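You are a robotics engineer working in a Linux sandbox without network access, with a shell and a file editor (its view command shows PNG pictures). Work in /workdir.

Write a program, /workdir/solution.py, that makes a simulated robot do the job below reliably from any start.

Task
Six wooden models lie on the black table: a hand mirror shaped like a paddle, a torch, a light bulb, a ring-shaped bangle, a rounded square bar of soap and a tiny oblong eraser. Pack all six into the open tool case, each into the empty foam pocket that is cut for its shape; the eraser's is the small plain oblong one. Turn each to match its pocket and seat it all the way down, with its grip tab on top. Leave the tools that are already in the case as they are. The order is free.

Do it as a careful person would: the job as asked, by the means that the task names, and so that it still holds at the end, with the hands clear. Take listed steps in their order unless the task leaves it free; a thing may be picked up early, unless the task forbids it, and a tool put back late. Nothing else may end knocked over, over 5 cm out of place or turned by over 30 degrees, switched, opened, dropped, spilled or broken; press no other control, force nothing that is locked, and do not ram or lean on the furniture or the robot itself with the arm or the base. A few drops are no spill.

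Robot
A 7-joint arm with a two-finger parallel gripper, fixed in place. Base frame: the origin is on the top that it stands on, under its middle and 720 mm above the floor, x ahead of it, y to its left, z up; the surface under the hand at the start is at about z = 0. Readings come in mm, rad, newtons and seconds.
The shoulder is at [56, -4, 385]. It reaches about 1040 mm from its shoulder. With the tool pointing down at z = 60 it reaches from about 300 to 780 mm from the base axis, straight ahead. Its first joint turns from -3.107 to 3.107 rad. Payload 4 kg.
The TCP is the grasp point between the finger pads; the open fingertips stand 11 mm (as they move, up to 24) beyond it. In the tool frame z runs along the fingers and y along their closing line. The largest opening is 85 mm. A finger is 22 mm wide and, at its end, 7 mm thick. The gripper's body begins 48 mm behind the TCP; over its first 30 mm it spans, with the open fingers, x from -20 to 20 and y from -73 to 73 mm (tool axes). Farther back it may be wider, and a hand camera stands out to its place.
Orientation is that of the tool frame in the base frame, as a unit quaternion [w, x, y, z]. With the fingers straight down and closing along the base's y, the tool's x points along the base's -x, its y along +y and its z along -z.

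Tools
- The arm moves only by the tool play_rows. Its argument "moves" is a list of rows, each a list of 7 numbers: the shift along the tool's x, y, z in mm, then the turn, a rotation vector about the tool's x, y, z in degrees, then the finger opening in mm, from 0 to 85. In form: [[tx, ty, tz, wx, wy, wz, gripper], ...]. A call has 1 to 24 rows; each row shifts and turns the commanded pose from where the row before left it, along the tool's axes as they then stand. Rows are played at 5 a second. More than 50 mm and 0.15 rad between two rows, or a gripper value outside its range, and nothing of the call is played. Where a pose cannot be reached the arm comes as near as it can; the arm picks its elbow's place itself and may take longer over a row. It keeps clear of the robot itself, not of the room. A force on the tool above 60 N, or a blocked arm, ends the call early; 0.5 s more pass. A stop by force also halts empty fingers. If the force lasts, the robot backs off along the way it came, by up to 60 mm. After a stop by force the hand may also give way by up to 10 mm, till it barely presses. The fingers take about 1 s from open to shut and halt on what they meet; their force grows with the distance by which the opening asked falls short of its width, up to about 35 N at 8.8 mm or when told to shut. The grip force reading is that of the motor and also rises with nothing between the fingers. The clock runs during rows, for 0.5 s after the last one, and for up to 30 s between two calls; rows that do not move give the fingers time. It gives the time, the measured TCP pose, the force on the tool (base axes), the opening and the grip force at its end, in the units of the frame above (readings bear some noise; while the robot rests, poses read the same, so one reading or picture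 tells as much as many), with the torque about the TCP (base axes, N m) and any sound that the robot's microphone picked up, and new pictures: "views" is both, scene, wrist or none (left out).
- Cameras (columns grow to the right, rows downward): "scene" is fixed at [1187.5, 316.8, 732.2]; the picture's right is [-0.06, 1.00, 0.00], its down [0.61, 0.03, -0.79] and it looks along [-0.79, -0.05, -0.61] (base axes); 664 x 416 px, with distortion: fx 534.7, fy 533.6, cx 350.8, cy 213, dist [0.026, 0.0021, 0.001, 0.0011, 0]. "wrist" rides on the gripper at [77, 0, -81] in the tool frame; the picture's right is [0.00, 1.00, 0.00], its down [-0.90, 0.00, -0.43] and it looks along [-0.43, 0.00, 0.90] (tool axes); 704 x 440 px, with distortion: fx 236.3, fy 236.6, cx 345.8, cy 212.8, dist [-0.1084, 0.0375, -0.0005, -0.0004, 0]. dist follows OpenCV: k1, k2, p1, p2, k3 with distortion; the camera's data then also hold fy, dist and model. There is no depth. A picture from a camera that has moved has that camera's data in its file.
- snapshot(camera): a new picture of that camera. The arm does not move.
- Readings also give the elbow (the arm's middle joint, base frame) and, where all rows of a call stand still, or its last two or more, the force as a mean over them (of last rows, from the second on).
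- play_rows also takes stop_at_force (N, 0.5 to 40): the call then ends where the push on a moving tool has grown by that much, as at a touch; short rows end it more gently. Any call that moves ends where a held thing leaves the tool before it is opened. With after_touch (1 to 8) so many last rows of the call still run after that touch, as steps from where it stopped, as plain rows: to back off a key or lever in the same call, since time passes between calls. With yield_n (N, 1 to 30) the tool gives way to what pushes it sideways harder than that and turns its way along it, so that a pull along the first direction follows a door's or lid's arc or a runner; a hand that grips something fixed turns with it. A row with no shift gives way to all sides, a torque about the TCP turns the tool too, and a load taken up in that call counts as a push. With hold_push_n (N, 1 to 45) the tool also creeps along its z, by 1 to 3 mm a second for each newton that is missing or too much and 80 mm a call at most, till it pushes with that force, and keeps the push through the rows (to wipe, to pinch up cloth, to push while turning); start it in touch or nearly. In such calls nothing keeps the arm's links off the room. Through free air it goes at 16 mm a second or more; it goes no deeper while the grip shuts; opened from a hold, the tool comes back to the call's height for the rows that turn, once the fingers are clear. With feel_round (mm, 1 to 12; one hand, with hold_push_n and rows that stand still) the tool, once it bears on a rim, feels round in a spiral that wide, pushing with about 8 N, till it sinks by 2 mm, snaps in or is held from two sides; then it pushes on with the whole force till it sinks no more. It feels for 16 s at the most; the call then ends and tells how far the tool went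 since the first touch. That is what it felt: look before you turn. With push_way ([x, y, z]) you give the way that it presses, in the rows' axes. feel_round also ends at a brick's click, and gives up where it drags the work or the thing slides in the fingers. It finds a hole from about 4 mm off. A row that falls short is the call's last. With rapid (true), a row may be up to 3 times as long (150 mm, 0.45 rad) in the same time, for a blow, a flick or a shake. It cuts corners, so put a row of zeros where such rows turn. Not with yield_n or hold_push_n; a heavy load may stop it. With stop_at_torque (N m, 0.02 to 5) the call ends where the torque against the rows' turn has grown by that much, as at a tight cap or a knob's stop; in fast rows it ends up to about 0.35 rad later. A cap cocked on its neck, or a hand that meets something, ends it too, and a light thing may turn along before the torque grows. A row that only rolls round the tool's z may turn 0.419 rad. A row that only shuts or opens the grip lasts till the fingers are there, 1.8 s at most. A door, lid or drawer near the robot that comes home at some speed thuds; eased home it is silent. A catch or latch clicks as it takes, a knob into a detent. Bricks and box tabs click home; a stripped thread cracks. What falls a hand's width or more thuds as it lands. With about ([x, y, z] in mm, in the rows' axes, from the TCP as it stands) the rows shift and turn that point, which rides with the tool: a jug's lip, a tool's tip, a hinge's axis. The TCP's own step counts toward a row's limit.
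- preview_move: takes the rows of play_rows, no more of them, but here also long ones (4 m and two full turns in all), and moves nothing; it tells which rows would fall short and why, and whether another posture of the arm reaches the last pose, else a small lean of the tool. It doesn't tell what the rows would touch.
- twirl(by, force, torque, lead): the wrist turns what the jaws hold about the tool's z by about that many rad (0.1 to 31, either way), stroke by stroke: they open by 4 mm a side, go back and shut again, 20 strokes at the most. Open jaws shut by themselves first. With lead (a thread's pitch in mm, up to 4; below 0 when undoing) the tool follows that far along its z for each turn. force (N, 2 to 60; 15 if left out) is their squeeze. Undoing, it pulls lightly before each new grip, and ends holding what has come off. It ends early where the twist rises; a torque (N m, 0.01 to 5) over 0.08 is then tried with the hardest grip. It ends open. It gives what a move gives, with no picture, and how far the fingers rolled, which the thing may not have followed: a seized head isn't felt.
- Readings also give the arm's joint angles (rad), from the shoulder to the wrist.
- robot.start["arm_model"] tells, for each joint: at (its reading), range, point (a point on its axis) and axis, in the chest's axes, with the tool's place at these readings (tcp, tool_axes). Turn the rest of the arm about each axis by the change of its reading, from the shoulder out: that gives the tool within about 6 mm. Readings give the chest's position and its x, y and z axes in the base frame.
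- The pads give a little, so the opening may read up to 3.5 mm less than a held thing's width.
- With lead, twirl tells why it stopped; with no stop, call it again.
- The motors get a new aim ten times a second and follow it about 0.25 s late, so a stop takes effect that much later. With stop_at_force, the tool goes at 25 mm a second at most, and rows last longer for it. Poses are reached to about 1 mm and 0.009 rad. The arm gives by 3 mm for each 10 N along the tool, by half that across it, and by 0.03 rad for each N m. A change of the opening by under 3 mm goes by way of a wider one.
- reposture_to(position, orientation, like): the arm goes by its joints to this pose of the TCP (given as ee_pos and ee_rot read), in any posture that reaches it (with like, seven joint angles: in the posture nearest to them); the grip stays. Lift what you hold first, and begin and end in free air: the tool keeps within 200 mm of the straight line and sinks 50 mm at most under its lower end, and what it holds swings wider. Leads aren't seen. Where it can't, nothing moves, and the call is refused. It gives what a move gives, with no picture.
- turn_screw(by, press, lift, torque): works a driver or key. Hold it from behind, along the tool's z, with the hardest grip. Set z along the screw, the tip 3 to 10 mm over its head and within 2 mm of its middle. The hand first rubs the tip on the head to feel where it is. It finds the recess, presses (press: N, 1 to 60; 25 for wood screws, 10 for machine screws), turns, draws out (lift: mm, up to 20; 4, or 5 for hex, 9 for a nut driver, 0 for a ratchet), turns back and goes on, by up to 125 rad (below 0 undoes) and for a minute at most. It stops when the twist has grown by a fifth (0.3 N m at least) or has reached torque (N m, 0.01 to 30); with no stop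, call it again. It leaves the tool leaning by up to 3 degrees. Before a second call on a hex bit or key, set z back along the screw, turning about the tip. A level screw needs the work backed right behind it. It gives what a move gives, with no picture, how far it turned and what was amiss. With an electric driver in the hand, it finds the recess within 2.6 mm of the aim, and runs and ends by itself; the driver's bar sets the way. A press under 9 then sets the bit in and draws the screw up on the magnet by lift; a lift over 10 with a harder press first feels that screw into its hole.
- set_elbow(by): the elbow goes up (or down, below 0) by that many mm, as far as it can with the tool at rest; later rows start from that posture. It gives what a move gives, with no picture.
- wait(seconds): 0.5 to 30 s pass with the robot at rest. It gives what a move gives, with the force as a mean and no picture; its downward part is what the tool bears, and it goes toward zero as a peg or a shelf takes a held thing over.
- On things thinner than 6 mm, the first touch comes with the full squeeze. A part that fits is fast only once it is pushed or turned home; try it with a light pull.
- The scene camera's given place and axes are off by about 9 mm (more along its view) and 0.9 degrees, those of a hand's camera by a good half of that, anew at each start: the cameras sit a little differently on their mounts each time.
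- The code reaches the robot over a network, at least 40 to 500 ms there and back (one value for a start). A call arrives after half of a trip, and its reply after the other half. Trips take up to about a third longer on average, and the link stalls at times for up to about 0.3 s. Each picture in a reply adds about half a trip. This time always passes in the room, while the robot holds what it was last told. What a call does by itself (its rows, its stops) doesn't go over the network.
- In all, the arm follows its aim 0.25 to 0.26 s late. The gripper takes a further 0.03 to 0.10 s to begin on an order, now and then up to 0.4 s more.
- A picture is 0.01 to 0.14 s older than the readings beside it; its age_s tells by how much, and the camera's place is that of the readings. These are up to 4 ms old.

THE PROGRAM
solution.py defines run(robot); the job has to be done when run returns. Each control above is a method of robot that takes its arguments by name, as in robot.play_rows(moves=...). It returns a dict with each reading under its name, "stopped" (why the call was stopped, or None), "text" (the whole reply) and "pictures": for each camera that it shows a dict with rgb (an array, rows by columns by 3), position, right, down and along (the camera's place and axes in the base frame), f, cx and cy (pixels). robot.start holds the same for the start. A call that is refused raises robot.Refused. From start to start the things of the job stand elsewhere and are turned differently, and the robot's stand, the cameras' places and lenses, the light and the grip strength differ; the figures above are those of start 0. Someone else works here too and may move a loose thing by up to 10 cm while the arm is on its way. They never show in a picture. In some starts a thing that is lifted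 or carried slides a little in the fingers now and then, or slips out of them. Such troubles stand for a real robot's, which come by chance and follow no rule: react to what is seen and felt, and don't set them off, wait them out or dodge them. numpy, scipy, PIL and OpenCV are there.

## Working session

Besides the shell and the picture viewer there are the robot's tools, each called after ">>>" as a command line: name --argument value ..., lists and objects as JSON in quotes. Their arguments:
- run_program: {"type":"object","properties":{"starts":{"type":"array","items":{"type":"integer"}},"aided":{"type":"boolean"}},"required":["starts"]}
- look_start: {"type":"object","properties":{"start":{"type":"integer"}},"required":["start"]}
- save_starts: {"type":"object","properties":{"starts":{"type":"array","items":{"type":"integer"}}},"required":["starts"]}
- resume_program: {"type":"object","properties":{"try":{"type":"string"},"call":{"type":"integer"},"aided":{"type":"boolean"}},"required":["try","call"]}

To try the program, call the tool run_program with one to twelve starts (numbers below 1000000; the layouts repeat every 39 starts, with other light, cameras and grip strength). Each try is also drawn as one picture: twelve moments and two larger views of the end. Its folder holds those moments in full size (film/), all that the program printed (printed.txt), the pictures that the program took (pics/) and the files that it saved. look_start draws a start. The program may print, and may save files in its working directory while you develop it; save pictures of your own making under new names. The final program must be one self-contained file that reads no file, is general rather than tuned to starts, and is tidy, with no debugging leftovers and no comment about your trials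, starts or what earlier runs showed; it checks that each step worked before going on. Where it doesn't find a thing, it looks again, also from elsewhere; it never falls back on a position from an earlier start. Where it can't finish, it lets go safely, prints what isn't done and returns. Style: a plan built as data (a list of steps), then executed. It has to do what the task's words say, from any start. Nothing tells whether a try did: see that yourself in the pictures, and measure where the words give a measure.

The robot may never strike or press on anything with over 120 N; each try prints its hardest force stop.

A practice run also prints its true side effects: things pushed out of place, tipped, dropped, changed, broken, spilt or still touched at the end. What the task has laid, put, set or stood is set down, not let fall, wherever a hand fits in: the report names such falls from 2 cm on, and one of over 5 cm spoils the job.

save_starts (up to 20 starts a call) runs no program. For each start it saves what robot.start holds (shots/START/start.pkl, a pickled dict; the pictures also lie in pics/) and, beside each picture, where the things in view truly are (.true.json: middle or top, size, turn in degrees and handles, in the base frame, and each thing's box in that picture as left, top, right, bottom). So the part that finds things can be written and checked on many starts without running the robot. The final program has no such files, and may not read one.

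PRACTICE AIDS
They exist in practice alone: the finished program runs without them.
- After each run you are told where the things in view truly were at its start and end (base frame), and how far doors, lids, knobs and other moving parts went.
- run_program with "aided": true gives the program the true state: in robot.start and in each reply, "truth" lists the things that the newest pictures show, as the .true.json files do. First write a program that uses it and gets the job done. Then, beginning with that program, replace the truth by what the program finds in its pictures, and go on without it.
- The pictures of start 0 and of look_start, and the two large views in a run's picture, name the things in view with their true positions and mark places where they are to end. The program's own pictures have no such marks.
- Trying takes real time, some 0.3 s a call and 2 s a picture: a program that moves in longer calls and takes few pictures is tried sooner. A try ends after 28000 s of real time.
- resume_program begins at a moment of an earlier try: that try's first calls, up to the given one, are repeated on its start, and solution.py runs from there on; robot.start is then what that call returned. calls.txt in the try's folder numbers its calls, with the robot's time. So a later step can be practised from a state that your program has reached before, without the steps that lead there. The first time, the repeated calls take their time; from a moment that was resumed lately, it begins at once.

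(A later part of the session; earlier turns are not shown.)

```bash
cd /workdir/dev; sed -n 1,420p src/c_vision.py
```

```text
# ------------------------------------------------------------------------------------ vision

GOOD_FIT = 0.55                 # the score from which a fit is believed
SURE_FIT = 0.72                 # the score from which no better one is looked for
SLIDING = (8, 8, 0.5, 0.003, 0.003, 0.2)    # how far a pose may be off, along and about x, y and z
ANY_WAY = (6, 6, 6, 0.2, 0.2, 0.2)
UPRIGHT, TIPPED, ASKEW = range(3)           # how a model may lie: on its base, on any face, on other things


def tool_pose(reading):
    return pose(reading["ee_pos"], Rotation.from_quat(np.roll(reading["ee_rot"], -1)).as_matrix())


def picture_pose(picture):
    axes = np.column_stack([picture["right"], picture["down"], picture["along"]])
    return pose(picture["position"], Rotation.from_matrix(axes).as_matrix())


def sample(image, pixels):
    """Interpolated values at a 2-D array of pixel places."""
    return cv2.remap(image, pixels.astype(np.float32), None, cv2.INTER_LINEAR,
                     borderMode=cv2.BORDER_REPLICATE)


def disc(radius):
    return cv2.getStructuringElement(cv2.MORPH_ELLIPSE, (2 * radius + 1,) * 2)


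def fill(image, outline, value=1):
    cv2.fillPoly(image, [np.round(np.reshape(outline, (-1, 2)) * 16).astype(np.int32)], value, shift=4)


def hull(points):
    """Indices of the convex hull, anticlockwise as a picture shows it."""
    return cv2.convexHull(np.float32(points), clockwise=True, returnPoints=False)[:, 0]


def ramp(values, low, high):
    return np.clip((values - low) / (high - low), 0, 1)


def fingertip(gap):
    """How far the fingertips stand beyond the TCP."""
    return np.interp(gap, (0, 20, 40, 60, 85), (24, 23.7, 22, 18.6, 11))


def hand_parts(gap):
    """The parts of the hand that its own camera sees, in the tool's frame."""
    tip, inner = fingertip(gap), gap / 2
    link = np.vstack([block((-14, inner, tip - 56), (14, inner + 27, tip - 49)),
                      block((-18, 0, -80), (18, 64, -66))])
    finger = [block((-11, inner, tip - 41), (11, inner + 8, tip)),
              block((-13, inner, tip - 52), (13, inner + 15, tip - 40)), link]
    return finger + [part * (1, -1, 1) for part in finger] + [block((-22, -30, -90), (22, 30, -47))]


@dataclass
class Camera:
    """What is learnt about a camera: where it sits on its carrier, and its colour cast."""
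    mount: np.ndarray
    blue_gain: float = 1.03


class View:
    """One picture, and the pose of what carries its camera."""

    def __init__(self, picture, camera, carrier, gap=None):
        self.rgb = np.asarray(picture["rgb"], np.float32)
        self.camera, self.carrier, self.gap = camera, carrier, gap
        self.focal = np.array([picture["f"], picture.get("fy", picture["f"])])
        self.centre = np.array([picture["cx"], picture["cy"]])
        self.lens = picture.get("dist", np.zeros(5))
        self.develop()

    @property
    def eye(self):
        return self.carrier @ self.camera.mount

    def develop(self):
        """Works out the maps of wood, of what may be wood, of shade and of what the hand leaves free."""
        red, blue = self.rgb[..., 0], self.rgb[..., 2]
        warm = ramp(red - self.camera.blue_gain * blue, 5, 40)
        # Overexposed wood is as white as glare, but it ends sharply where glare fades out.
        crisp = ramp(cv2.morphologyEx(red, cv2.MORPH_GRADIENT, disc(2)), 120, 165)
        pale = ramp(red, 90, 250) * cv2.GaussianBlur(cv2.dilate(crisp, disc(3)), (0, 0), 1.5)
        self.wood = np.dstack([warm, np.maximum(warm, pale)]).astype(np.float32)
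        self.solid = np.maximum(warm, ramp(red, 170, 230)).astype(np.float32)
        self.shade = -2.5 * np.log(cv2.GaussianBlur(blue + self.rgb[..., 1], (0, 0), 0.6) + 30)
        self.free = np.pad(np.ones_like(red, bool)[5:-5, 5:-5], 5)
        if self.gap is not None:
            self.free &= ~self.cover(hand_parts(self.gap), self.carrier)

    def cover(self, parts, frame):
        """The pixels that convex parts take up, with a small border."""
        covered = np.zeros(self.rgb.shape[:2], np.uint8)
        for part in parts:
            local = apply(inverse(self.eye) @ frame, part)
            if local[:, 2].min() > 5:
                fill(covered, self.pixels(along_outline(local[hull(local[:, :2] / local[:, 2:])], 3)[0]))
        return cv2.dilate(covered, disc(4)) > 0

    def clear_of(self, room):
        """The same view without the places where the room's wooden things are."""
        view, tools = copy(self), np.zeros(self.free.shape, np.uint8)
        for outline in PACKED_TOOLS if self.eye[2, 3] > FOAM_TOP else ():
            local = apply(inverse(self.eye) @ room.case, along_outline(prism(outline, FOAM_TOP), 5)[0])
            if local[:, 2].min() > 5:
                fill(tools, self.pixels(local))
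        view.free = self.free & (cv2.dilate(tools, disc(4)) == 0)
        for shape, frame in room.models.items():
            view.free &= ~self.cover(shape.parts, frame)
        return view

    def pixels(self, local):
        """Pixel places of points in the camera's frame."""
        flat = local[..., :2] / np.maximum(local[..., 2:], 1)
        flat = flat / np.maximum(length(flat) / 2.2, 1)[..., None]
        x, y = flat[..., 0], flat[..., 1]
        k1, k2, p1, p2, k3 = self.lens
        r = x * x + y * y
        scale = 1 + r * (k1 + r * (k2 + r * k3)) + 2 * (p1 * y + p2 * x)
        return np.stack([x * scale + p2 * r, y * scale + p1 * r], -1) * self.focal + self.centre

    def project(self, points):
        return self.pixels(apply(inverse(self.eye), points))

    def shows(self, points, room=None):
        """Which points are in the picture, and hidden by neither the hand nor the room."""
        local = apply(inverse(self.eye), points)
        limit = np.array(self.free.shape[::-1]) - 1
        place = np.clip(np.round(self.pixels(local)), 0, limit).astype(int)
        seen = (self.free[place[..., 1], place[..., 0]] > 0) & (local[..., 2] > 20)
        return seen & ~room.hides(self.eye[:3, 3], points) if room else seen


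def along_outline(corners, step, drawn=None):
    """Evenly spaced points on a closed outline, with its direction at each."""
    sides = np.roll(corners, -1, 0) - corners
    spans = length(sides if drawn is None else np.roll(drawn, -1, 0) - drawn) + 1e-9
    ends = np.cumsum(spans)
    places = np.arange(step / 2, ends[-1], step)
    side = np.searchsorted(ends, places)
    share = 1 - (ends[side] - places) / spans[side]
    return corners[side] + share[:, None] * sides[side], unit(sides[side])


def foam_edges(outlines, layer):
    rims = [along_outline(prism(outline, FOAM_TOP), 5) for outline in outlines]
    return (*map(np.vstack, zip(*rims)), layer)


def shape_edges(shape, view, frame):
    """Points on the silhouette of the model's body, on that of its tab, and round the tab's shaded faces."""
    eye = apply(inverse(frame), view.eye[:3, 3])
    to_eye = inverse(view.eye) @ frame

    def drawn(points):
        local = apply(to_eye, points)
        return np.clip(local[:, :2] / np.maximum(local[:, 2:], 10), -2.5, 2.5) * view.focal

    extent = drawn(shape.corners)
    origin, size = extent.min(0) - 4, np.ptp(extent, axis=0) + 9
    step = max(1.5, size.max() / 50)
    mask, rims = np.zeros(size[::-1].astype(int), np.uint8), []
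    for part in shape.parts:
        flat = drawn(part)
        rim = hull(flat)
        fill(mask, flat[rim] - origin)
        rims.append(along_outline(part[rim], step, flat[rim]))
    points, directions = map(np.vstack, zip(*rims))
    flat = drawn(points)
    beyond = flat + 1.8 * unit(drawn(points + 0.1 * directions) - flat)[:, ::-1] * (-1, 1) - origin
    column, row = np.round(beyond).astype(int).T
    outer, on_tab = mask[row, column] == 0, np.arange(len(points))[::-1] < len(rims[-1][0])
    edges = [(points[which], directions[which], "wood") for which in (outer & ~on_tab, outer & on_tab)]
    foot, top = shape.parts[-1][[(0, 4, 6, 2) * 2, (1, 5, 7, 3) * 2], :]
    faces = [np.float32(drawn([foot[k], foot[k + 1], top[k + 1], top[k]])) for k in range(4)]
    facing = [-cv2.contourArea(face, oriented=True) > 1.1 * cv2.arcLength(face, True) for face in faces]
    if any(facing) and apply(inverse(shape.tab), eye)[2] > -shape.tab_size[2]:
        first = next(k for k in range(4) if facing[k] and not facing[k - 1])
        run = slice(first, first + sum(facing) + 1)
        rim = np.vstack([foot[run], top[run][::-1]])
        edges.append((*along_outline(rim, step, drawn(rim)), "shade"))
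    return edges


def find_edges(view, frame, edges, reach, room):
    """Looks across each expected edge for the step in the picture.

    Returns the visible points, their normals, the places found and each step's strength.
    """
    found = []
    for points, directions, layer in edges:
        seen = view.shows(apply(frame, points), room)
        if not seen.any():
            continue
        points, directions = points[seen], directions[seen]
        pixels = view.project(apply(frame, points))
        normals = unit(view.project(apply(frame, points + 0.1 * directions)) - pixels)[:, ::-1] * (-1, 1)
        offsets = np.arange(-reach - 2, reach + 2.1, 0.5)
        profile = sample(getattr(view, layer), pixels[:, None] + offsets[:, None] * normals[:, None])
        steps = profile[:, :-6] + profile[:, 1:-5] - profile[:, 5:-1] - profile[:, 6:]
        steps = np.atleast_3d(steps).max(2) / 2
        offsets = offsets[3:-3]
        best = 1 + np.argmax((np.tanh(steps) * (1 - 0.4 * (offsets / reach) ** 2))[:, 1:-1], 1)
        before, peak, after = (steps[np.arange(len(best)), best + k] for k in (-1, 0, 1))
        fine = np.clip(0.25 * (after - before) / np.maximum(2 * peak - before - after, 1e-3), -0.5, 0.5)
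        places = pixels + (offsets[best] + fine)[:, None] * normals
        found.append((points, normals, places, ramp(peak, 0.12, 0.45)))
    return [np.concatenate(column) for column in zip(*found)]


@dataclass
class Fit:
    frame: np.ndarray
    score: float                # share of the expected edges that the pictures bear out
    seen: float                 # share of the expected edges that are in view


def judge(views, edges_of, frame, room=None):
    support, expected = [np.zeros(0)], 0
    for view in views:
        edges = edges_of(view, frame)
        expected += sum(len(points) for points, _, _ in edges)
        found = find_edges(view, frame, edges, 3, room)
        if found:
            points, _, places, strength = found
            miss = length(view.project(apply(frame, points)) - places)
            slack = 0.8 + 0.6 * view.focal[0] / length(apply(frame, points) - view.eye[:3, 3])
            support.append(strength * np.exp(-0.5 * (miss / slack) ** 2))
    support = np.concatenate(support)
    return Fit(frame, support.sum() / max(len(support), 15), len(support) / max(expected, 1))


def refine(views, edges_of, frame, spread, reaches, axes=None, room=None, mount_spread=()):
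    """Moves a frame till its edges meet those in the pictures.

    spread tells how far it may be off, along and about the given axes. With a mount_spread,
    the camera's mount is corrected as well.
    """
    axes = frame if axes is None else axes
    local, camera = inverse(axes) @ frame, views[0].camera
    mount, scales = camera.mount, np.array([*spread, *mount_spread], float)

    def unpack(values):
        values = values * scales
        return (axes @ pose(values[:3], values[3:6]) @ local,
                mount @ pose(values[6:9], values[9:]) if mount_spread else mount)

    def misses(values, matches):
        placed, mounted = unpack(values)
        return np.concatenate([
            ((view.pixels(apply(inverse(view.carrier @ mounted) @ placed, points)) - places) * normals).sum(1)
            for view, (points, normals, places, _) in matches])

    values, identity = np.zeros(len(scales)), np.eye(len(scales))
    for reach in reaches:
        matches = [(view, found) for view in views
                   if (found := find_edges(view, frame, edges_of(view, frame), reach, room))]
        if not matches:
            break
        strength = np.concatenate([found[3] for _, found in matches])
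        miss = misses(values, matches)
        rates = np.column_stack([(misses(values + 1e-3 * way, matches) - miss) / 1e-3 for way in identity])
        step = np.zeros(len(scales))
        for softness in (1.0, 0.5, 0.25, 0.25):
            weights = 0.5 * strength / (1 + ((miss + rates @ step) / (softness * reach)) ** 2)
            weighted = rates.T * weights
            step = -np.linalg.solve(weighted @ rates + identity, weighted @ miss + values)
        values = values + step
        frame, camera.mount = unpack(values)
    return judge(views, edges_of, frame, room)


def grid(low, high, cell, height):
    x, y = np.meshgrid(np.arange(low[0], high[0], cell), np.arange(low[1], high[1], cell))
    return np.stack([x, y, np.full(x.shape, height)], -1)


def spot_case(view, around, radius, turns, cell):
    """The case's rough pose from its white rim and the tools in it, and how well these match."""
    low, high = FOAM.min(0) - 12, FOAM.max(0) + 12
    light = np.full(grid(low, high, cell, 0).shape[:2], 230, np.float32)
    wood = np.zeros_like(light)
    fill(light, (FOAM - low) / cell, 125)
    for outline in OTHER_POCKETS + [pocket_outline(shape) for shape in SHAPES]:
        fill(light, (outline - low) / cell, 85)
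    for outline in PACKED_TOOLS:
        fill(light, (outline - low) / cell, 220)
        fill(wood, (outline - low) / cell, 1)
    ground, matches = grid(low - radius, high + radius, cell, FOAM_TOP), []
    red = np.ascontiguousarray(view.rgb[..., 0])
    warmth = ramp(red - view.rgb[..., 2], 12, 45)
    for turn in turns:
        frame = around @ flat_pose(0, 0, turn)
        points = apply(frame, ground)
        pixels, seen = view.project(points), view.shows(points)
        match = sum(cv2.matchTemplate(np.where(seen, sample(image, pixels), blank).astype(np.float32),
                                      cv2.GaussianBlur(template, (0, 0), 1), cv2.TM_CCOEFF_NORMED)
                    for image, template, blank in ((red, light, 120), (warmth, wood, 0.1)))
        _, score, _, place = cv2.minMaxLoc(match / 2)
        matches.append((frame @ flat_pose(*(np.array(place) * cell - radius), 0), score))
    return max(matches, key=lambda match: match[1])


def fit_case(views, case, spread, reaches, empty, mount_spread=()):
    """Fits the rims of the foam and of its empty pockets."""
    edges = [foam_edges([FOAM, *OTHER_POCKETS, *map(pocket_outline, empty)], "shade")]
    if reaches[0] > 6:
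        edges.append(foam_edges(PACKED_TOOLS, "wood"))
    return refine(views, lambda view, frame: edges, case, spread, reaches, mount_spread=mount_spread)


def fit_model(shape, views, frame, room, spread=None):
    """Fits a model that lies still; unless a spread is given, it stays true to the table."""
    axes = pose(apply(frame, shape.centre))
    if spread is None and frame[2, 3] > 100:
        spread = ANY_WAY
    elif spread is None and shape.axle is not None:
        axle = frame @ shape.axle
        across = unit(np.cross((0, 0, 1), axle[:3, 0]))
        axes = pose(axle[:3, 3], np.column_stack([axle[:3, 0], across, np.cross(axle[:3, 0], across)]))
        spread = (8, 8, 1.5, 0.3, 0.03, 0.2)
    elif spread is None:
        spread = (8, 8, 2, 0.15, 0.15, 0.2) if tilt_of(frame) > 0.15 else SLIDING
    return refine(views, partial(shape_edges, shape), frame, spread, (8, 6, 4, 3, 2), axes, room)


def fit_held_model(shape, view, frame, room):
    """Fits a model in the fingers, and tells whether it has plainly slid or swung between the pads."""
    def silhouette(view, frame):
        return shape_edges(shape, view, frame)[:2]

    closing = view.carrier[:3, 1]
    level = unit(np.cross(closing, (0, 0, -1)))
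    pads = pose(apply(view.carrier, (0, 0, 16)), np.column_stack([level, closing, np.cross(level, closing)]))
    still = refine([view], silhouette, frame, (0.4, 0.5, 0.4, 0.004, 0.004, 0.01), (4, 3, 3), pads, room)
    options = [(max(still.score, 0.45), still)]
    for slide, swing in itertools.product((2, 6, 10), (0, 0.12, -0.12, 0.35, -0.35)) if still.score < 0.92 else ():
        axes = pads @ pose((0, 0, slide), (0, swing, 0))
        spread = (0.4, 0.5, 2.5, 0.005, 0.06 if swing else 0.004, 0.01)
        fit = refine([view], silhouette, axes @ inverse(pads) @ frame, spread, (8, 6, 4, 3, 3), axes, room)
        options.append((fit.score - 0.06 - 0.07 * bool(swing), fit))
    best = max(options, key=lambda option: option[0])[1]
    return best, best is not still


def wood_patches(views, room, level):
    """Middle and radius of each patch on the table or foam that all views show as wood."""
    low, high = (FOAM.min(0) + 8, FOAM.max(0) - 8) if level else np.array(TABLE)
    ground = apply(room.case, grid(low, high, 3, level + 7))
    wood, seen = np.uint8(room.without(*SHAPES).from_things(ground) > 3), False
    for view in views:
        eye = view.eye[:3, 3]
        shown = view.shows(ground, room) & (length(ground - eye) < 2.4 * (eye[2] - level))
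        wood &= ~shown | (sample(view.solid, view.project(ground)) > 0.5)
        seen = seen | shown
    count, labels = cv2.connectedComponents(cv2.morphologyEx(wood & seen, cv2.MORPH_CLOSE, disc(2)))
    patches = [np.float32(ground[labels == label][:, :2]) for label in range(1, count)]
    circles = [cv2.minEnclosingCircle(points) for points in patches if len(points) > 30]
    return [(np.array([*middle, level]), radius) for middle, radius in circles]


def match_shadows(shape, views, room, middle, radius, stances):
    """Poses near a patch, each with how well the model's shadow from each eye matches the wood."""
    cell = max(1.5, shape.radius / 45)
    half, slide = cell * round((shape.radius + 55) / cell), cell * round(min(0.8 * radius + 6, 130) / cell)
    ground = middle + grid([-half - slide] * 2, [half + slide] * 2, cell, 0)
    maps = [np.float32(view.shows(ground, room) * (sample(view.solid, view.project(ground)) - 0.5))
            for view in views]
    for stance, yaw in itertools.product(stances, np.radians(np.arange(0, 360, 7.5 if shape.radius > 80 else 15))):
        frame, match = pose(middle, (0, 0, yaw)) @ stance, 0
        for view, wood in zip(views, maps):
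            eye, shadow = view.eye[:3, 3], np.zeros([round(2 * half / cell)] * 2, np.uint8)
            for part in shape.parts:
                rays = apply(frame, part) - eye
                flat = (eye - middle + rays * (middle[2] - eye[2]) / rays[:, 2:])[:, :2]
                fill(shadow, (flat[hull(flat)] + half) / cell)
            border = cv2.dilate(shadow, disc(4)) - shadow
            template = np.float32(shadow / max(shadow.sum(), 1) - border / max(border.sum(), 1))
            match = match + cv2.matchTemplate(wood, template, cv2.TM_CCORR) / len(views)
        _, score, _, place = cv2.minMaxLoc(match)
        yield score, shifted(frame, (*(np.array(place) * cell - slide), 0))


def guess_poses(shape, views, room, middle, radius, lie):
    """The few poses near a patch that are worth fitting."""
    stances = shape.rests[:1] if lie == UPRIGHT else shape.rests
    if lie == ASKEW:
        slope = min(0.45, 22 / shape.radius)
        turns = [pose(turn=turn) for turn in prism([(0, 0), *arc(0, 0, slope, 0, 300, 6)], 0)]
        stances = [raised(shape.on_table((turn @ rest)[:3, :3]), height) for rest in stances for turn in turns
                   for height in ((0, -16, -32) if middle[2] else (4,)) if -height < shape.radius - 20 or not height]
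    guesses = sorted(match_shadows(shape, views, room, middle, radius, stances), key=lambda guess: -guess[0])
    guesses = [frame for match, frame in guesses if match > max(0.35, guesses[0][0] - 0.15)]
    count = 30 if lie == ASKEW else 6
    return guesses[:count] + [frame for frame in guesses[count:] if tilt_of(frame) < 0.1][:2]


def find_models(shapes, views, room, level, worst_lie):
    """The poses of those of the models that the views show on the table or the foam."""
    views = [view.clear_of(room.without(*shapes)) for view in views]
    fits = []
    for middle, radius in wood_patches(views, room, level):
        around = middle + prism(arc(0, 0, 0.7 * radius, count=9), 7)
        near = sorted((view for view in views if view.shows(around, room).mean() > 0.5),
                      key=lambda view: length(view.eye[:3, 3] - middle))[:3]
        best = 0
        for lie in range(worst_lie + 1 if near else 0):
            if best > SURE_FIT:
                break
            for shape in (shape for shape in shapes if radius > 0.4 * shape.radius):
                guesses = guess_poses(shape, near[:2], room, middle, radius, lie)
                if shape in room.models and length(room.models[shape][:3, 3] - middle) < 80:
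                    guesses += [room.models[shape]] if level or lie == ASKEW else []
                for frame in guesses:
                    fit = fit_model(shape, near, frame, room, ANY_WAY if lie == ASKEW else None)
                    tab = judge(near, lambda view, frame: shape_edges(shape, view, frame)[1:], fit.frame, room)
                    score = fit.score - 0.06 * (lie == ASKEW) - max(0.45 - fit.seen, 0)
```

```bash
cd /workdir/dev; sed -n 420,430p src/c_vision.py; cat src/d_arm.py
```

```text
                    score = fit.score - 0.06 * (lie == ASKEW) - max(0.45 - fit.seen, 0)
                    best = max(best, score)
                    if score > GOOD_FIT:
                        fits.append((score + 0.3 * tab.score + 0.05 * (tilt_of(fit.frame) < 0.15), shape, fit.frame))
    found = {}
    for _, shape, frame in sorted(fits, key=lambda fit: -fit[0]):
        if shape not in found and all(other.distance(apply(inverse(place) @ frame, shape.centre)) > 0
                                      for other, place in found.items()):
            found[shape] = frame
    return found

# ------------------------------------------------------------------------ kinematics and room

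STAND = ((-135, -150, -50), (108, 210, 88))
POST = ((-80, 155, 0), (-80, 155, 1500), 38)
COLUMN = ((60, 0, 0), (60, 0, 385), 60)

# The workplace, in the case's frame.
TABLE = ((-730, -60), (390, 920))
CASE_BODY = ((-330, -236, 48), (354, 272, 222))
CASE_BOXES = [
    ((-330, -236, 48), (354, 272, FOAM_TOP)),
    ((-330, 254, 48), (354, 272, 222)),         # walls
    ((-330, -236, 48), (-314, 272, 222)),
    ((340, -236, 48), (354, 272, 222)),
    ((-330, -400, 215), (354, -236, 780)),      # lid
    ((-192, 265, 130), (-142, 284, 215)),       # latches
    ((168, 265, 130), (218, 284, 215)),
    ((-335, -236, -50), (-290, 275, 50)),       # trestles
    ((314, -236, -50), (359, 275, 50)),
    ((-140, 76, 200), (-80, 88, 231)),          # tabs of the packed tools
    ((-199, -74, 200), (-187, -14, 234)),
    ((-92, 149, 200), (-36, 161, 233)),
    ((193, -88, 200), (205, -26, 234)),
    ((241, -18, 200), (253, 38, 234)),
    ((400, -190, -50), (750, 845, 338)),        # shelf beyond the case
    ((440, -190, 338), (750, 845, 520)),        # things on the shelf
    ((-380, 975, -50), (750, 1000, 520)),       # glass screen
]
CASE_STAYS = [((x, -27, 215), (x, -275, 410), 12) for x in (-311, 336)]

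# Gripper body, camera and wrist as balls (x, y, z, radius) in the tool's frame, with 4 mm to spare.
HAND_BALLS = np.array(
    [(0, y, z, 25) for y in (-50, -25, 0, 25, 50) for z in (-42, -62)]
    + [(0, 0, -95, 44), (0, 0, -125, 48), (0, 0, -160, 50), (0, 0, -195, 50), (0, 0, -230, 52),
       (0, 0, -265, 56), (-45, 0, -88, 32), (-45, 0, -112, 32), (85, 0, -98, 28),
       (58, 0, -120, 22), (60, -28, -160, 29), (60, 28, -160, 29), (60, 0, -160, 29)], float)


@dataclass
class Load:
    """A model in the fingers."""
    shape: Shape
    hold: np.ndarray            # the tool's pose in the model's frame, as last seen
    settled: np.ndarray = None  # the same when it was gripped or last slid

    @property
    def points(self):
        return apply(inverse(self.hold), self.shape.cloud)


def hand_balls(gap, load=None):
    """The whole hand as balls, with the points of what it holds."""
    tip = fingertip(gap)
    finger = np.array([(x, gap / 2 + 4, tip - back, 4) for x in (-7, 7) for back in (4, 18, 32)]
                      + [(0, gap / 2 + 16, tip - 48, 18)])
    held = [np.pad(load.points, ((0, 0), (0, 1)))] if load else []
    return np.vstack([HAND_BALLS, finger, finger * (1, -1, 1, 1), *held])


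class Room:
    """Where the case and the models are, and how far points lie from all that must not be hit."""

    def __init__(self, case, models=()):
        self.case, self.models = case, dict(models)

    def without(self, *shapes):
        return Room(self.case, {shape: frame for shape, frame in self.models.items() if shape not in shapes})

    def move_case(self, case):
        """Gives the case a new pose; what lies in it goes along."""
        motion, self.case = case @ inverse(self.case), case
        self.models.update({shape: motion @ frame for shape, frame in self.models.items() if frame[2, 3] > 100})

    def from_things(self, points):
        local = apply(inverse(self.case), points)
        return np.min([box_distance(points, *STAND), rod_distance(points, *POST)]
                      + [box_distance(local, *box) for box in CASE_BOXES]
                      + [rod_distance(local, *rod) for rod in CASE_STAYS]
                      + [shape.distance(apply(inverse(frame), points)) for shape, frame in self.models.items()],
                      axis=0)

    def clearance(self, tools, balls):
        """For each tool pose, the least distance of the balls from the things, table and column."""
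        points = carry(tools, balls[:, :3])
        distances = np.min([self.from_things(points), points[..., 2], rod_distance(points, *COLUMN)], axis=0)
        return (distances - balls[:, 3]).min(1)

    def hides(self, eye, points):
        """Which points are hidden from an eye: on the table by the case or stand, in a pocket by the foam."""
        behind = False
        for frame, box in ((np.eye(4), STAND), (inverse(self.case), CASE_BODY)):
            origin, ends = apply(frame, eye), apply(frame, points)
            rays = ends - origin + 1e-9
            crossings = [(np.array(corner) - origin) / rays for corner in box]
            enters, leaves = np.minimum(*crossings).max(-1), np.maximum(*crossings).min(-1)
            behind = behind | (enters < leaves) & (enters < 1) & (leaves > 0)
        on_foam = origin + rays * (FOAM_TOP - origin[..., 2:]) / rays[..., 2:]
        cells = np.clip(np.round(on_foam) + 300, 0, 599).astype(int)
        sunk = (ends[..., 2] < FOAM_TOP - 2) & (pocket_map()[cells[..., 1], cells[..., 0]] == 0)
        return behind & ((box_distance(ends, *CASE_BODY) > 0) | sunk)

    def level_under(self, point):
        """The height of the foam or of the table, whichever lies under a point."""
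        x, y, _ = apply(inverse(self.case), point)
        return FOAM_TOP if point[2] > 100 and box_distance(np.array([x, y, 100]), *CASE_BODY) < 0 else 0

    def is_seated(self, shape):
        """Whether a model was last seen all the way down in its pocket, tab on top."""
        if shape not in self.models:
            return False
        frame = inverse(self.case) @ self.models[shape]
        spine = [*(shape.corners[[shape.corners[:, 0].argmin(), shape.corners[:, 0].argmax()]] * (1, 0, 1)),
                 shape.tab[:3, 3]]
        points = shape.corners if shape.axle is None else spine
        sunk = np.abs(apply(frame, points) - apply(shape.seat, points))[:, 2].max() < 4.5
        return sunk and tilt_of(frame) < 0.15 and any(np.less(difference(frame, seat), (15, 0.26)).all() for seat in shape.seats)


@cache
def pocket_map():
    """The six pockets, at one cell a mm, with the case's origin in the middle."""
    cells = np.zeros((600, 600), np.uint8)
    for shape in SHAPES:
        fill(cells, pocket_outline(shape) + 300)
    return cells


def axis_turns(axis, angles):
    cross = np.cross(np.eye(3), axis)
    angles = np.asarray(angles)[:, None, None]
    return np.eye(3) + np.sin(angles) * cross + (1 - np.cos(angles)) * (cross @ cross)


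class Kinematics:
    """The arm's geometry; every method works on many postures at once."""

    SWIVELS = (0, 0.35, -0.35, 0.7, -0.7, 1.1, -1.1)
    LINK_RADII = np.array([60, 52, 52, 60, 72, 58, 48, 48, 54, 62])

    def __init__(self, start):
        model = start["arm_model"]
        chest = pose(start["chest position"], np.array(start["chest axes"]).T)
        self.zero = np.array(model["at"])
        self.low, self.high = np.array(model["range"]).T
        self.low[3] = max(self.low[3], 0.2)     # an arm that is stretched out follows rows badly
        self.points = apply(chest, model["point"])
        self.axes = unit(np.array(model["axis"]) @ chest[:3, :3].T)
        self.tool = chest @ pose(model["tcp"], np.array(model["tool_axes"]).T)
        tools, points, _ = self.forward(np.zeros((1, 7)))
        self.upright = tools[0, :3, :3]
        self.shoulder = np.array([*points[0, 0, :2], points[0, 1, 2]])
        self.upper, self.fore, self.hand = np.diff([*points[0, 1::2, 2], tools[0, 2, 3]])

    def forward(self, joints):
        """Tool poses, and a point on each joint's axis with that axis."""
        turn, shift = np.tile(np.eye(3), (len(joints), 1, 1)), np.zeros((len(joints), 3))
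        points, axes = [], []
        for point, axis, angles in zip(self.points, self.axes, (joints - self.zero).T):
            points.append(shift + turn @ point)
            axes.append(turn @ axis)
            turn = turn @ axis_turns(axis, angles)
            shift = points[-1] - turn @ point
        frames = np.tile(np.eye(4), (len(joints), 1, 1))
        frames[:, :3, :3], frames[:, :3, 3] = turn, shift
        return frames @ self.tool, np.stack(points, 1), np.stack(axes, 1)

    def follow(self, joints, targets, rounds=6):
        """The nearby postures that reach the targets, and whether they do."""
        for count in range(rounds + 1):
            tools, points, axes = self.forward(joints)
            twist = 0.5 * np.cross(tools[:, :3, :3], targets[..., :3, :3], axis=-2).sum(-1)
            error = np.hstack([targets[..., :3, 3] - tools[:, :3, 3], 300 * twist])
            if count == rounds:
                return joints, length(error) < 1
            rates = np.concatenate([np.cross(axes, tools[:, None, :3, 3] - points), 300 * axes], 2)
            gram = rates.transpose(0, 2, 1) @ rates + 25 * np.eye(6)
            step = (rates @ np.linalg.solve(gram, error[..., None]))[..., 0]
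            joints = joints + step / np.maximum(1, np.abs(step).max(1, keepdims=True) / 0.5)

    def postures(self, targets):
        """Elbow-up postures for the targets, and the index of the target that each reaches."""
        index = np.repeat(np.arange(len(targets)), 2 * len(self.SWIVELS))
        q3, flip = np.tile(list(itertools.product(self.SWIVELS, (1, -1))), (len(targets), 1)).T
        goals = np.asarray(targets)[index]
        wrist = goals[:, :3, 3] - self.hand * goals[:, :3, 2] - self.shoulder
        bend = (length(wrist) ** 2 - self.upper ** 2 - self.fore ** 2) / (2 * self.upper * self.fore)
        q4 = np.arccos(np.clip(bend, -1, 1))
        ahead, aside = self.fore * np.sin(q4) * np.array([np.cos(q3), -np.sin(q3)])
        reach = np.sqrt(np.maximum(length(wrist[:, :2]) ** 2 - aside ** 2, 1))
        q2 = np.arctan2(reach, wrist[:, 2]) - np.arctan2(ahead, self.upper + self.fore * np.cos(q4))
        q1 = np.arctan2(wrist[:, 1], wrist[:, 0]) - np.arctan2(aside, reach)
        _, y, z = np.eye(3)
        forearm = axis_turns(z, q1) @ axis_turns(y, q2) @ axis_turns(z, -q3) @ axis_turns(y, q4)
        rest = forearm.transpose(0, 2, 1) @ goals[:, :3, :3] @ self.upright.T
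        q5 = -np.arctan2(flip * rest[:, 1, 2], flip * rest[:, 0, 2])
        q6 = flip * np.arccos(np.clip(rest[:, 2, 2], -1, 1))
        q7 = -np.arctan2(flip * rest[:, 2, 1], -flip * rest[:, 2, 0])
        joints = np.stack([q1, q2, q3, q4, q5, q6, q7], 1)
        near = (bend < 1) & (self.slack(joints) > -0.05)
        joints, good = self.follow(joints[near], goals[near], 4)
        good &= self.slack(joints) > 0.03
        return joints[good], index[near][good]

    def slack(self, joints):
        """How far the nearest joint is from its end."""
        return np.minimum(joints - self.low, self.high - joints).min(-1)

    def strain(self, joints):
        """A cost that grows near the joints' ends, near singular postures and with a swung elbow."""
        room = np.minimum(joints - self.low, self.high - joints)
        return (8 * (np.maximum(0.5 - room, 0) ** 2).sum(1) + 0.3 * joints[:, 2] ** 2
                + 8 * np.maximum(0.4 - np.abs(joints[:, 5]), 0) ** 2)

    def link_clearance(self, joints, room):
        """The least distance of the upper arm, forearm and wrist from the room."""
        _, points, _ = self.forward(joints)
        shares = np.linspace(0.2, 1, 5)[:, None]
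        links = np.concatenate([points[:, [a]] + shares * (points[:, [a + 2]] - points[:, [a]])
                                for a in (1, 3)], 1)
        return (np.minimum(room.from_things(links), links[..., 2]) - self.LINK_RADII).min(1)
```

```bash
cd /workdir/dev; cat src/e_plan.py
```

```text
# ---------------------------------------------------------------------------------- planning

STANDOFF = pose((0, 0, -55))    # from a grip back to where the hand takes its last look
HOVER = 45                      # height of a carried model over the foam or table before it is lowered


@dataclass(eq=False)
class Grip:
    hold: np.ndarray            # the tool's pose in the model's frame once the fingers are shut
    reach: np.ndarray           # the same before that; it differs where shutting turns the model
    width: float
    opening: float
    cost: float
    packs: bool = False         # whether it is true and deep enough to seat the model with


@dataclass
class Transfer:
    """How a model gets from where it lies to its pocket, or to a better place on the table."""
    grip: Grip
    ready: np.ndarray           # posture before the grip
    escape: list                # shifts that lift the model clear
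    goal: np.ndarray            # the model's pose at the end, in the case's frame
    hover: np.ndarray           # posture over the goal


def tab_grips(shape):
    """Grips across and along the tab, leaning about the closing line."""
    long, thick, _ = shape.tab_size
    full = min(14.5, (shape.seat @ shape.tab)[2, 3] - FOAM_TOP - 1.5)
    overhang = shape.centre[0] - shape.tab[0, 3]
    balance = np.clip(overhang, min(11 - long / 2, 0), max(long / 2 - 11, 0))
    kinds = [(full, 0), (8, 0), (full, 0.3), (full, -0.3), (full, 0.6), (full, -0.6)]
    for quarter, lean, (depth, twist) in itertools.product(range(4), np.radians(np.arange(-60, 61, 5)), kinds):
        lengthwise, sunk = quarter % 2, depth - 11 * abs(np.sin(lean))
        if sunk < 2 or lengthwise and twist:
            continue
        width, along = (long, 0) if lengthwise else (thick, balance)
        middle = shape.tab @ flat_pose(along, 0, quarter * np.pi / 2) @ TOOL_DOWN
        hold = (middle @ pose((0, 0, 0.7 * sunk), (0, lean, 0))
                @ pose((0, 0, 0.3 * sunk / np.cos(lean) - fingertip(width))))
        lever = 0 if lengthwise else abs(overhang - balance)
        cost = (1.2 * lengthwise + 0.09 * lever + (1.5 if lean > 0 else 3) * lean ** 2 + 4 * abs(twist)
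                + 0.5 * (full - depth))
        # A model that hangs off the side of the pads may swing, which a leaning hand's camera cannot see.
        packs = (depth, twist) == kinds[0] and -0.62 < lean < (0.2 if lever > 8 else 1.1)
        yield Grip(hold, turned_about(middle[:3, 3], (0, 0, twist)) @ hold, width, width + 26 + 25 * abs(twist),
                   cost, packs)


def body_grips(shape):
    """Grips on the body from all round, for a model whose tab is out of reach."""
    depths = (7, 2) if shape.axle is None else (7,)
    for (middle, way, width), side, lean, depth in itertools.product(
            shape.pinches, (0, np.pi), np.radians(np.arange(0, 360, 5 if shape.axle is None else 15)), depths):
        hold = (pose(middle, turn_onto((0, 1, 0), way)) @ pose(turn=(0, lean, 0))
                @ pose((0, 0, depth - fingertip(width)), (0, 0, side)))
        yield Grip(hold, hold, width, width + 14, 6.5 - 0.3 * depth)


@cache
def grips_on(shape):
    """All grips in which only the pads touch the model."""
    grips = [*tab_grips(shape), *body_grips(shape)]
    balls = np.array([hand_balls(grip.width + 3) for grip in grips])
    distances = shape.close_distance(carry(np.array([grip.hold for grip in grips]), balls[..., :3]))
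    return list(itertools.compress(grips, (distances > balls[..., 3] - 1.5).all(1)))


def clears_table(frame, grip):
    """Whether the hand, open or shut, stays above the table with this grip on a model that lies so."""
    up = (frame @ grip.hold)[2]
    return up[2] < -0.2 and all((balls[:, :3] @ up[:3] + up[3] - balls[:, 3]).min() > 3
                                for balls in map(hand_balls, (grip.width, grip.opening)))


@cache
def stages(shape):
    """The poses in which a model can be let go on the table, best first.

    Each comes with the grips that suit it, and those among them that lead on to a better pose.
    """
    upright, *tipped = shape.rests
    result, useful = [], {grip: 0 for grip in grips_on(shape) if grip.packs}
    for frame in [upright, *shape.tilts, *tipped]:
        grips = [grip for grip in grips_on(shape) if clears_table(frame, grip)]
        stays = any(frame is rest for rest in shape.rests)
        onward = {grip: useful[grip] for grip in grips if grip in useful and stays}
        if onward or not stays:
            result.append((frame, set(grips), onward))
            useful = dict.fromkeys(grips, 3 * tilt_of(frame)) | useful
    return result


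def rise_over(shape, frame):
    """How far a model is lifted from where it lies or is to lie."""
    lowest = apply(frame, shape.corners)[:, 2].min()
    return HOVER + (max(FOAM_TOP - lowest, 0) if lowest > 100 else 0)


class Planner:
    """Chooses postures, routes, viewpoints and grips."""

    JOINT_WEIGHTS = np.array([1, 1, 0.8, 0.8, 0.6, 0.6, 0.4])

    def __init__(self, kinematics):
        self.kinematics = kinematics

    def effort(self, a, b):
        return length((a - b) * self.JOINT_WEIGHTS)

    def route(self, room, start, goal, gap, load=None):
        """Postures from start to goal, such that even moves of the joints between them hit nothing."""
        nodes = np.vstack([start, goal, self.waypoints(start, goal)])
        ends, at_ends = self.margins(room, nodes[:2], gap, load)

        def free(joints):
            # A tight place at either end may be left and entered, on a way that widens.
            places, margins = self.margins(room, joints, gap, load)
            away = length(places[:, None] - ends)[..., None]
            wanted = np.minimum((at_ends - (2, 6, 0.2) + (0.08, 0.4, 0) * away).min(1), (22, 95, 0.8))
            return (margins > wanted).all(1)

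        nodes = np.vstack([nodes[:2], nodes[2:][free(nodes[2:])]])
        costs, checked = self.effort(nodes[:, None], nodes) + 0.2, set()
        while len(checked) < 250:
            totals, following = dijkstra(costs, indices=1, return_predecessors=True)
            if np.isinf(totals[0]):
                break
            path = [0]
            while path[-1] != 1:
                path.append(following[path[-1]])
            for a, b in set(itertools.pairwise(path)) - checked:
                checked.add((a, b))
                if not free(np.linspace(nodes[a], nodes[b], int(costs[a, b] / 0.03))).all():
                    costs[a, b] = costs[b, a] = 0
                    break
            else:
                return nodes[path]
        return None

    def waypoints(self, start, goal):
        """Postures above and beside the direct way."""
        seeds = np.linspace(start, goal, 4)
        sideways = [(0, 0), (90, 0), (-90, 0), (0, 90), (0, -90)]
        shifts = np.array([pose((x, y, z)) for x, y in sideways for z in (40, 130, 250, 380)])
        targets = (shifts[:, None] @ self.kinematics.forward(seeds)[0]).reshape(-1, 4, 4)
        joints, _ = self.kinematics.follow(np.tile(seeds, (len(shifts), 1)), targets)
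        reared = [seeds - angle * np.eye(7)[1] for angle in (0.15, 0.35, 0.6)]
        joints = np.vstack([joints, *reared])
        return joints[self.kinematics.slack(joints) > 0.02]

    def margins(self, room, joints, gap, load):
        """The tool's places, each with the least clearance, the height over the table and how level a load is."""
        tools, balls = self.kinematics.forward(joints)[0], hand_balls(gap, load)
        clearance = np.minimum(room.clearance(tools, balls), self.kinematics.link_clearance(joints, room))
        height = (carry(tools, balls[:, :3])[..., 2] - balls[:, 3]).min(1)
        level = tools[:, 2, :3] @ load.hold[2, :3] if load else np.ones(len(tools))
        return tools[:, :3, 3], np.column_stack([clearance, height, level])

    def viewpoints(self, room, joints, mount, point, distance, slant, earlier, margin):
        """Postures that show a point from about this distance and slant, unlike earlier views; best first."""
        sight = np.array([-np.sin(0.2), 0, np.cos(0.2)])
        turns = Rotation.from_euler("ZYX", list(itertools.product(
            np.radians(np.arange(0, 360, 22.5)), np.pi + np.array([-0.4, -0.1, 0.2, 0.5, 0.8, 1.05]),
            (-0.5, 0, 0.5)))).as_matrix()
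        tools = np.array([pose(point - turn @ (mount[:3, 3] + distance * sight), turn) for turn in turns])
        tools = tools[room.clearance(tools, hand_balls(85)) > margin]
        rays = tools[:, :3, :3] @ sight
        around = point + prism(arc(0, 0, distance / 5, count=7), 0)
        costs = (3 * np.abs(np.arccos(np.clip(-rays[:, 2], -1, 1)) - slant)
                 + 6 * room.hides(carry(tools, mount[None, :3, 3]), around).mean(1))
        for view in earlier:
            costs += 2.5 * np.exp(-(length(rays - unit(point - view.eye[:3, 3])) / 0.55) ** 2)
            costs += 1.2 * np.exp(-length(tools[:, :3, 1] - view.carrier[:3, 1]) ** 2)
        postures, index = self.kinematics.postures(tools)
        costs = costs[index] + self.kinematics.strain(postures) + 0.5 * self.effort(postures, joints)
        clear = self.kinematics.link_clearance(postures, room) > margin
        return postures[clear][np.argsort(costs[clear])]

    def stances(self, room, tools, backs, gaps):
        """For each tool pose, the best posture at the pose from which the hand glides in, and its cost."""
        costs, best = np.full(len(tools), np.inf), np.zeros((len(tools), 7))
        clear = np.zeros(len(tools), bool)
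        for gap in set(gaps):
            same = np.equal(gaps, gap)
            clear[same] = np.minimum(*(room.clearance(frames[same], hand_balls(gap))
                                       for frames in (tools, backs))) > 0
        outer, index = self.kinematics.postures(backs[clear])
        index = np.flatnonzero(clear)[index]
        inner, good = self.kinematics.follow(outer, tools[index])
        links = np.minimum(*(self.kinematics.link_clearance(joints, room) for joints in (inner, outer)))
        good &= (self.kinematics.slack(inner) > 0.03) & (links > 8)
        values = (np.maximum(self.kinematics.strain(inner), self.kinematics.strain(outer))
                  + 1.5 * ramp(links, 50, 8) ** 2 + 2 * ramp(room.clearance(tools, HAND_BALLS), 20, 0)[index] ** 2)
        for k in np.flatnonzero(good):
            if values[k] < costs[index[k]]:
                costs[index[k]], best[index[k]] = values[k], outer[k]
        return costs, best

    def picks(self, room, frame, grips):
        tools = frame @ np.array([grip.reach for grip in grips])
        costs, postures = self.stances(room, tools, tools @ STANDOFF, [grip.opening for grip in grips])
        return costs + [grip.cost for grip in grips], postures

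    def places(self, room, shape, goal, grips):
        tools = room.case @ goal @ np.array([grip.hold for grip in grips])
        return self.stances(room, tools, raised(tools, rise_over(shape, goal)), [grip.width + 14 for grip in grips])

    def escape(self, room, shape, frame, grip, posture):
        """Shifts that lift a gripped model, out from under the case if need be, and the posture after them."""
        tool, load = frame @ grip.reach, Load(shape, grip.hold)
        balls = hand_balls(grip.width, load)
        ways = prism(arc(0, 0, 1, count=13)[:-1], 0) @ room.case[:3, :3].T
        for span in (0, 25, 50, 80, 120, 170):
            options = []
            for way in span * ways[:12 if span else 1]:
                shifts = [np.array([0, 0, 12]), way + (0, 0, 12), way + (0, 0, rise_over(shape, frame))]
                track = np.vstack([np.linspace(a, b, 6) for a, b in itertools.pairwise(shifts)])
                tools = np.array([shifted(tool, shift) for shift in track])
                clearance = room.clearance(tools, balls)
                overhead = room.from_things(apply(tool, load.points) + way + (0, 0, 140)).min()
                if overhead < 12 or clearance.min() < min(clearance[0], 6) - 1:
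                    continue
                joints, reached = self.kinematics.follow(np.tile(posture, (len(tools), 1)), tools, 8)
                if (reached.all() and self.kinematics.slack(joints).min() > 0
                        and self.kinematics.link_clearance(joints, room).min() > 8):
                    options.append((min(overhead, 30) + clearance.mean(), shifts, joints[-1]))
            if options:
                return max(options, key=lambda option: option[0])[1:]
        return None, None

    def transfer(self, room, shape, frame, picks, goals):
        """The easiest way, if there is one, from a pick to a goal; both come with their costs."""
        options = []
        for goal, goal_cost in goals if picks else ():
            places = zip(*self.places(room, shape, goal, [grip for _, _, grip in picks]))
            options += [(cost + more + goal_cost + 0.2 * self.effort(ready, hover), grip, ready, goal, hover)
                        for (cost, ready, grip), (more, hover) in zip(picks, places)
                        if np.isfinite(more + goal_cost)]
        for _, grip, ready, goal, hover in sorted(options, key=lambda option: option[0])[:12]:
            shifts, lifted = self.escape(room, shape, frame, grip, ready)
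            if shifts and self.route(room, lifted, hover, grip.width, Load(shape, grip.hold)) is not None:
                return Transfer(grip, ready, shifts, goal, hover)
        return None

    def free_places(self, room, shape, frame, stage):
        """Clear places on the table, the handiest first, each as the poses in which the model fits there."""
        spots = grid((-520, 400), (220, 740), 40, 0).reshape(-1, 3)
        points = apply(room.case, spots)
        space = np.minimum(*(room.from_things(points + (0, 0, z)) for z in (10, 60)))
        costs = (np.abs(length(points[:, :2] - self.kinematics.shoulder[:2]) - 540)
                 + 0.3 * length(points - frame[:3, 3]) - 2 * np.minimum(space, shape.radius + 70))
        tried = []
        for spot in spots[np.argsort(costs)]:
            if all(length(spot - other) > 90 for other in tried):
                tried.append(spot)
                goals = np.array([pose(spot, (0, 0, yaw)) @ stage for yaw in np.radians(np.arange(0, 360, 30))])
                clear = room.from_things(carry(room.case @ goals, shape.cloud)).min(1) > 30
                if clear.any():
                    yield goals[clear]

    def staging(self, room, shape, frame, picks, stage, onward):
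        """A transfer to a place on the table where the onward grips, given with their costs, are in reach."""
        grips = sorted(onward, key=lambda grip: onward[grip] + grip.cost)[:24]
        later = [onward[grip] for grip in grips]
        for goals in itertools.islice(self.free_places(room, shape, frame, stage), 6 if picks else 0):
            costs = [(self.picks(room, room.case @ goal, grips)[0] + later).min() if grips else 0 for goal in goals]
            if found := self.transfer(room, shape, frame, picks, zip(goals, costs)):
                return found
        return None

    def next_transfer(self, room, shape):
        """Straight to the pocket where one grip serves both ends; else to the table, as upright as can be."""
        frame, room = room.models[shape], room.without(shape)
        grips = [grip for grip in grips_on(shape) if clears_table(frame, grip)]
        picks = [pick for pick in zip(*self.picks(room, frame, grips), grips) if np.isfinite(pick[0])] if grips else []
        picks.sort(key=lambda pick: pick[0])
        found = self.transfer(room, shape, frame, [pick for pick in picks if pick[2].packs],
                              [(seat, 0) for seat in shape.seats])
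        for stage, suited, onward in stages(shape):
            if found:
                break
            if stage is shape.rests[0]:
                to_seat = np.min([self.places(room, shape, seat, onward)[0] for seat in shape.seats], axis=0)
                onward = dict(zip(onward, to_seat))
            found = self.staging(room, shape, frame, [pick for pick in picks if pick[2] in suited][:40], stage, onward)
        return found
```

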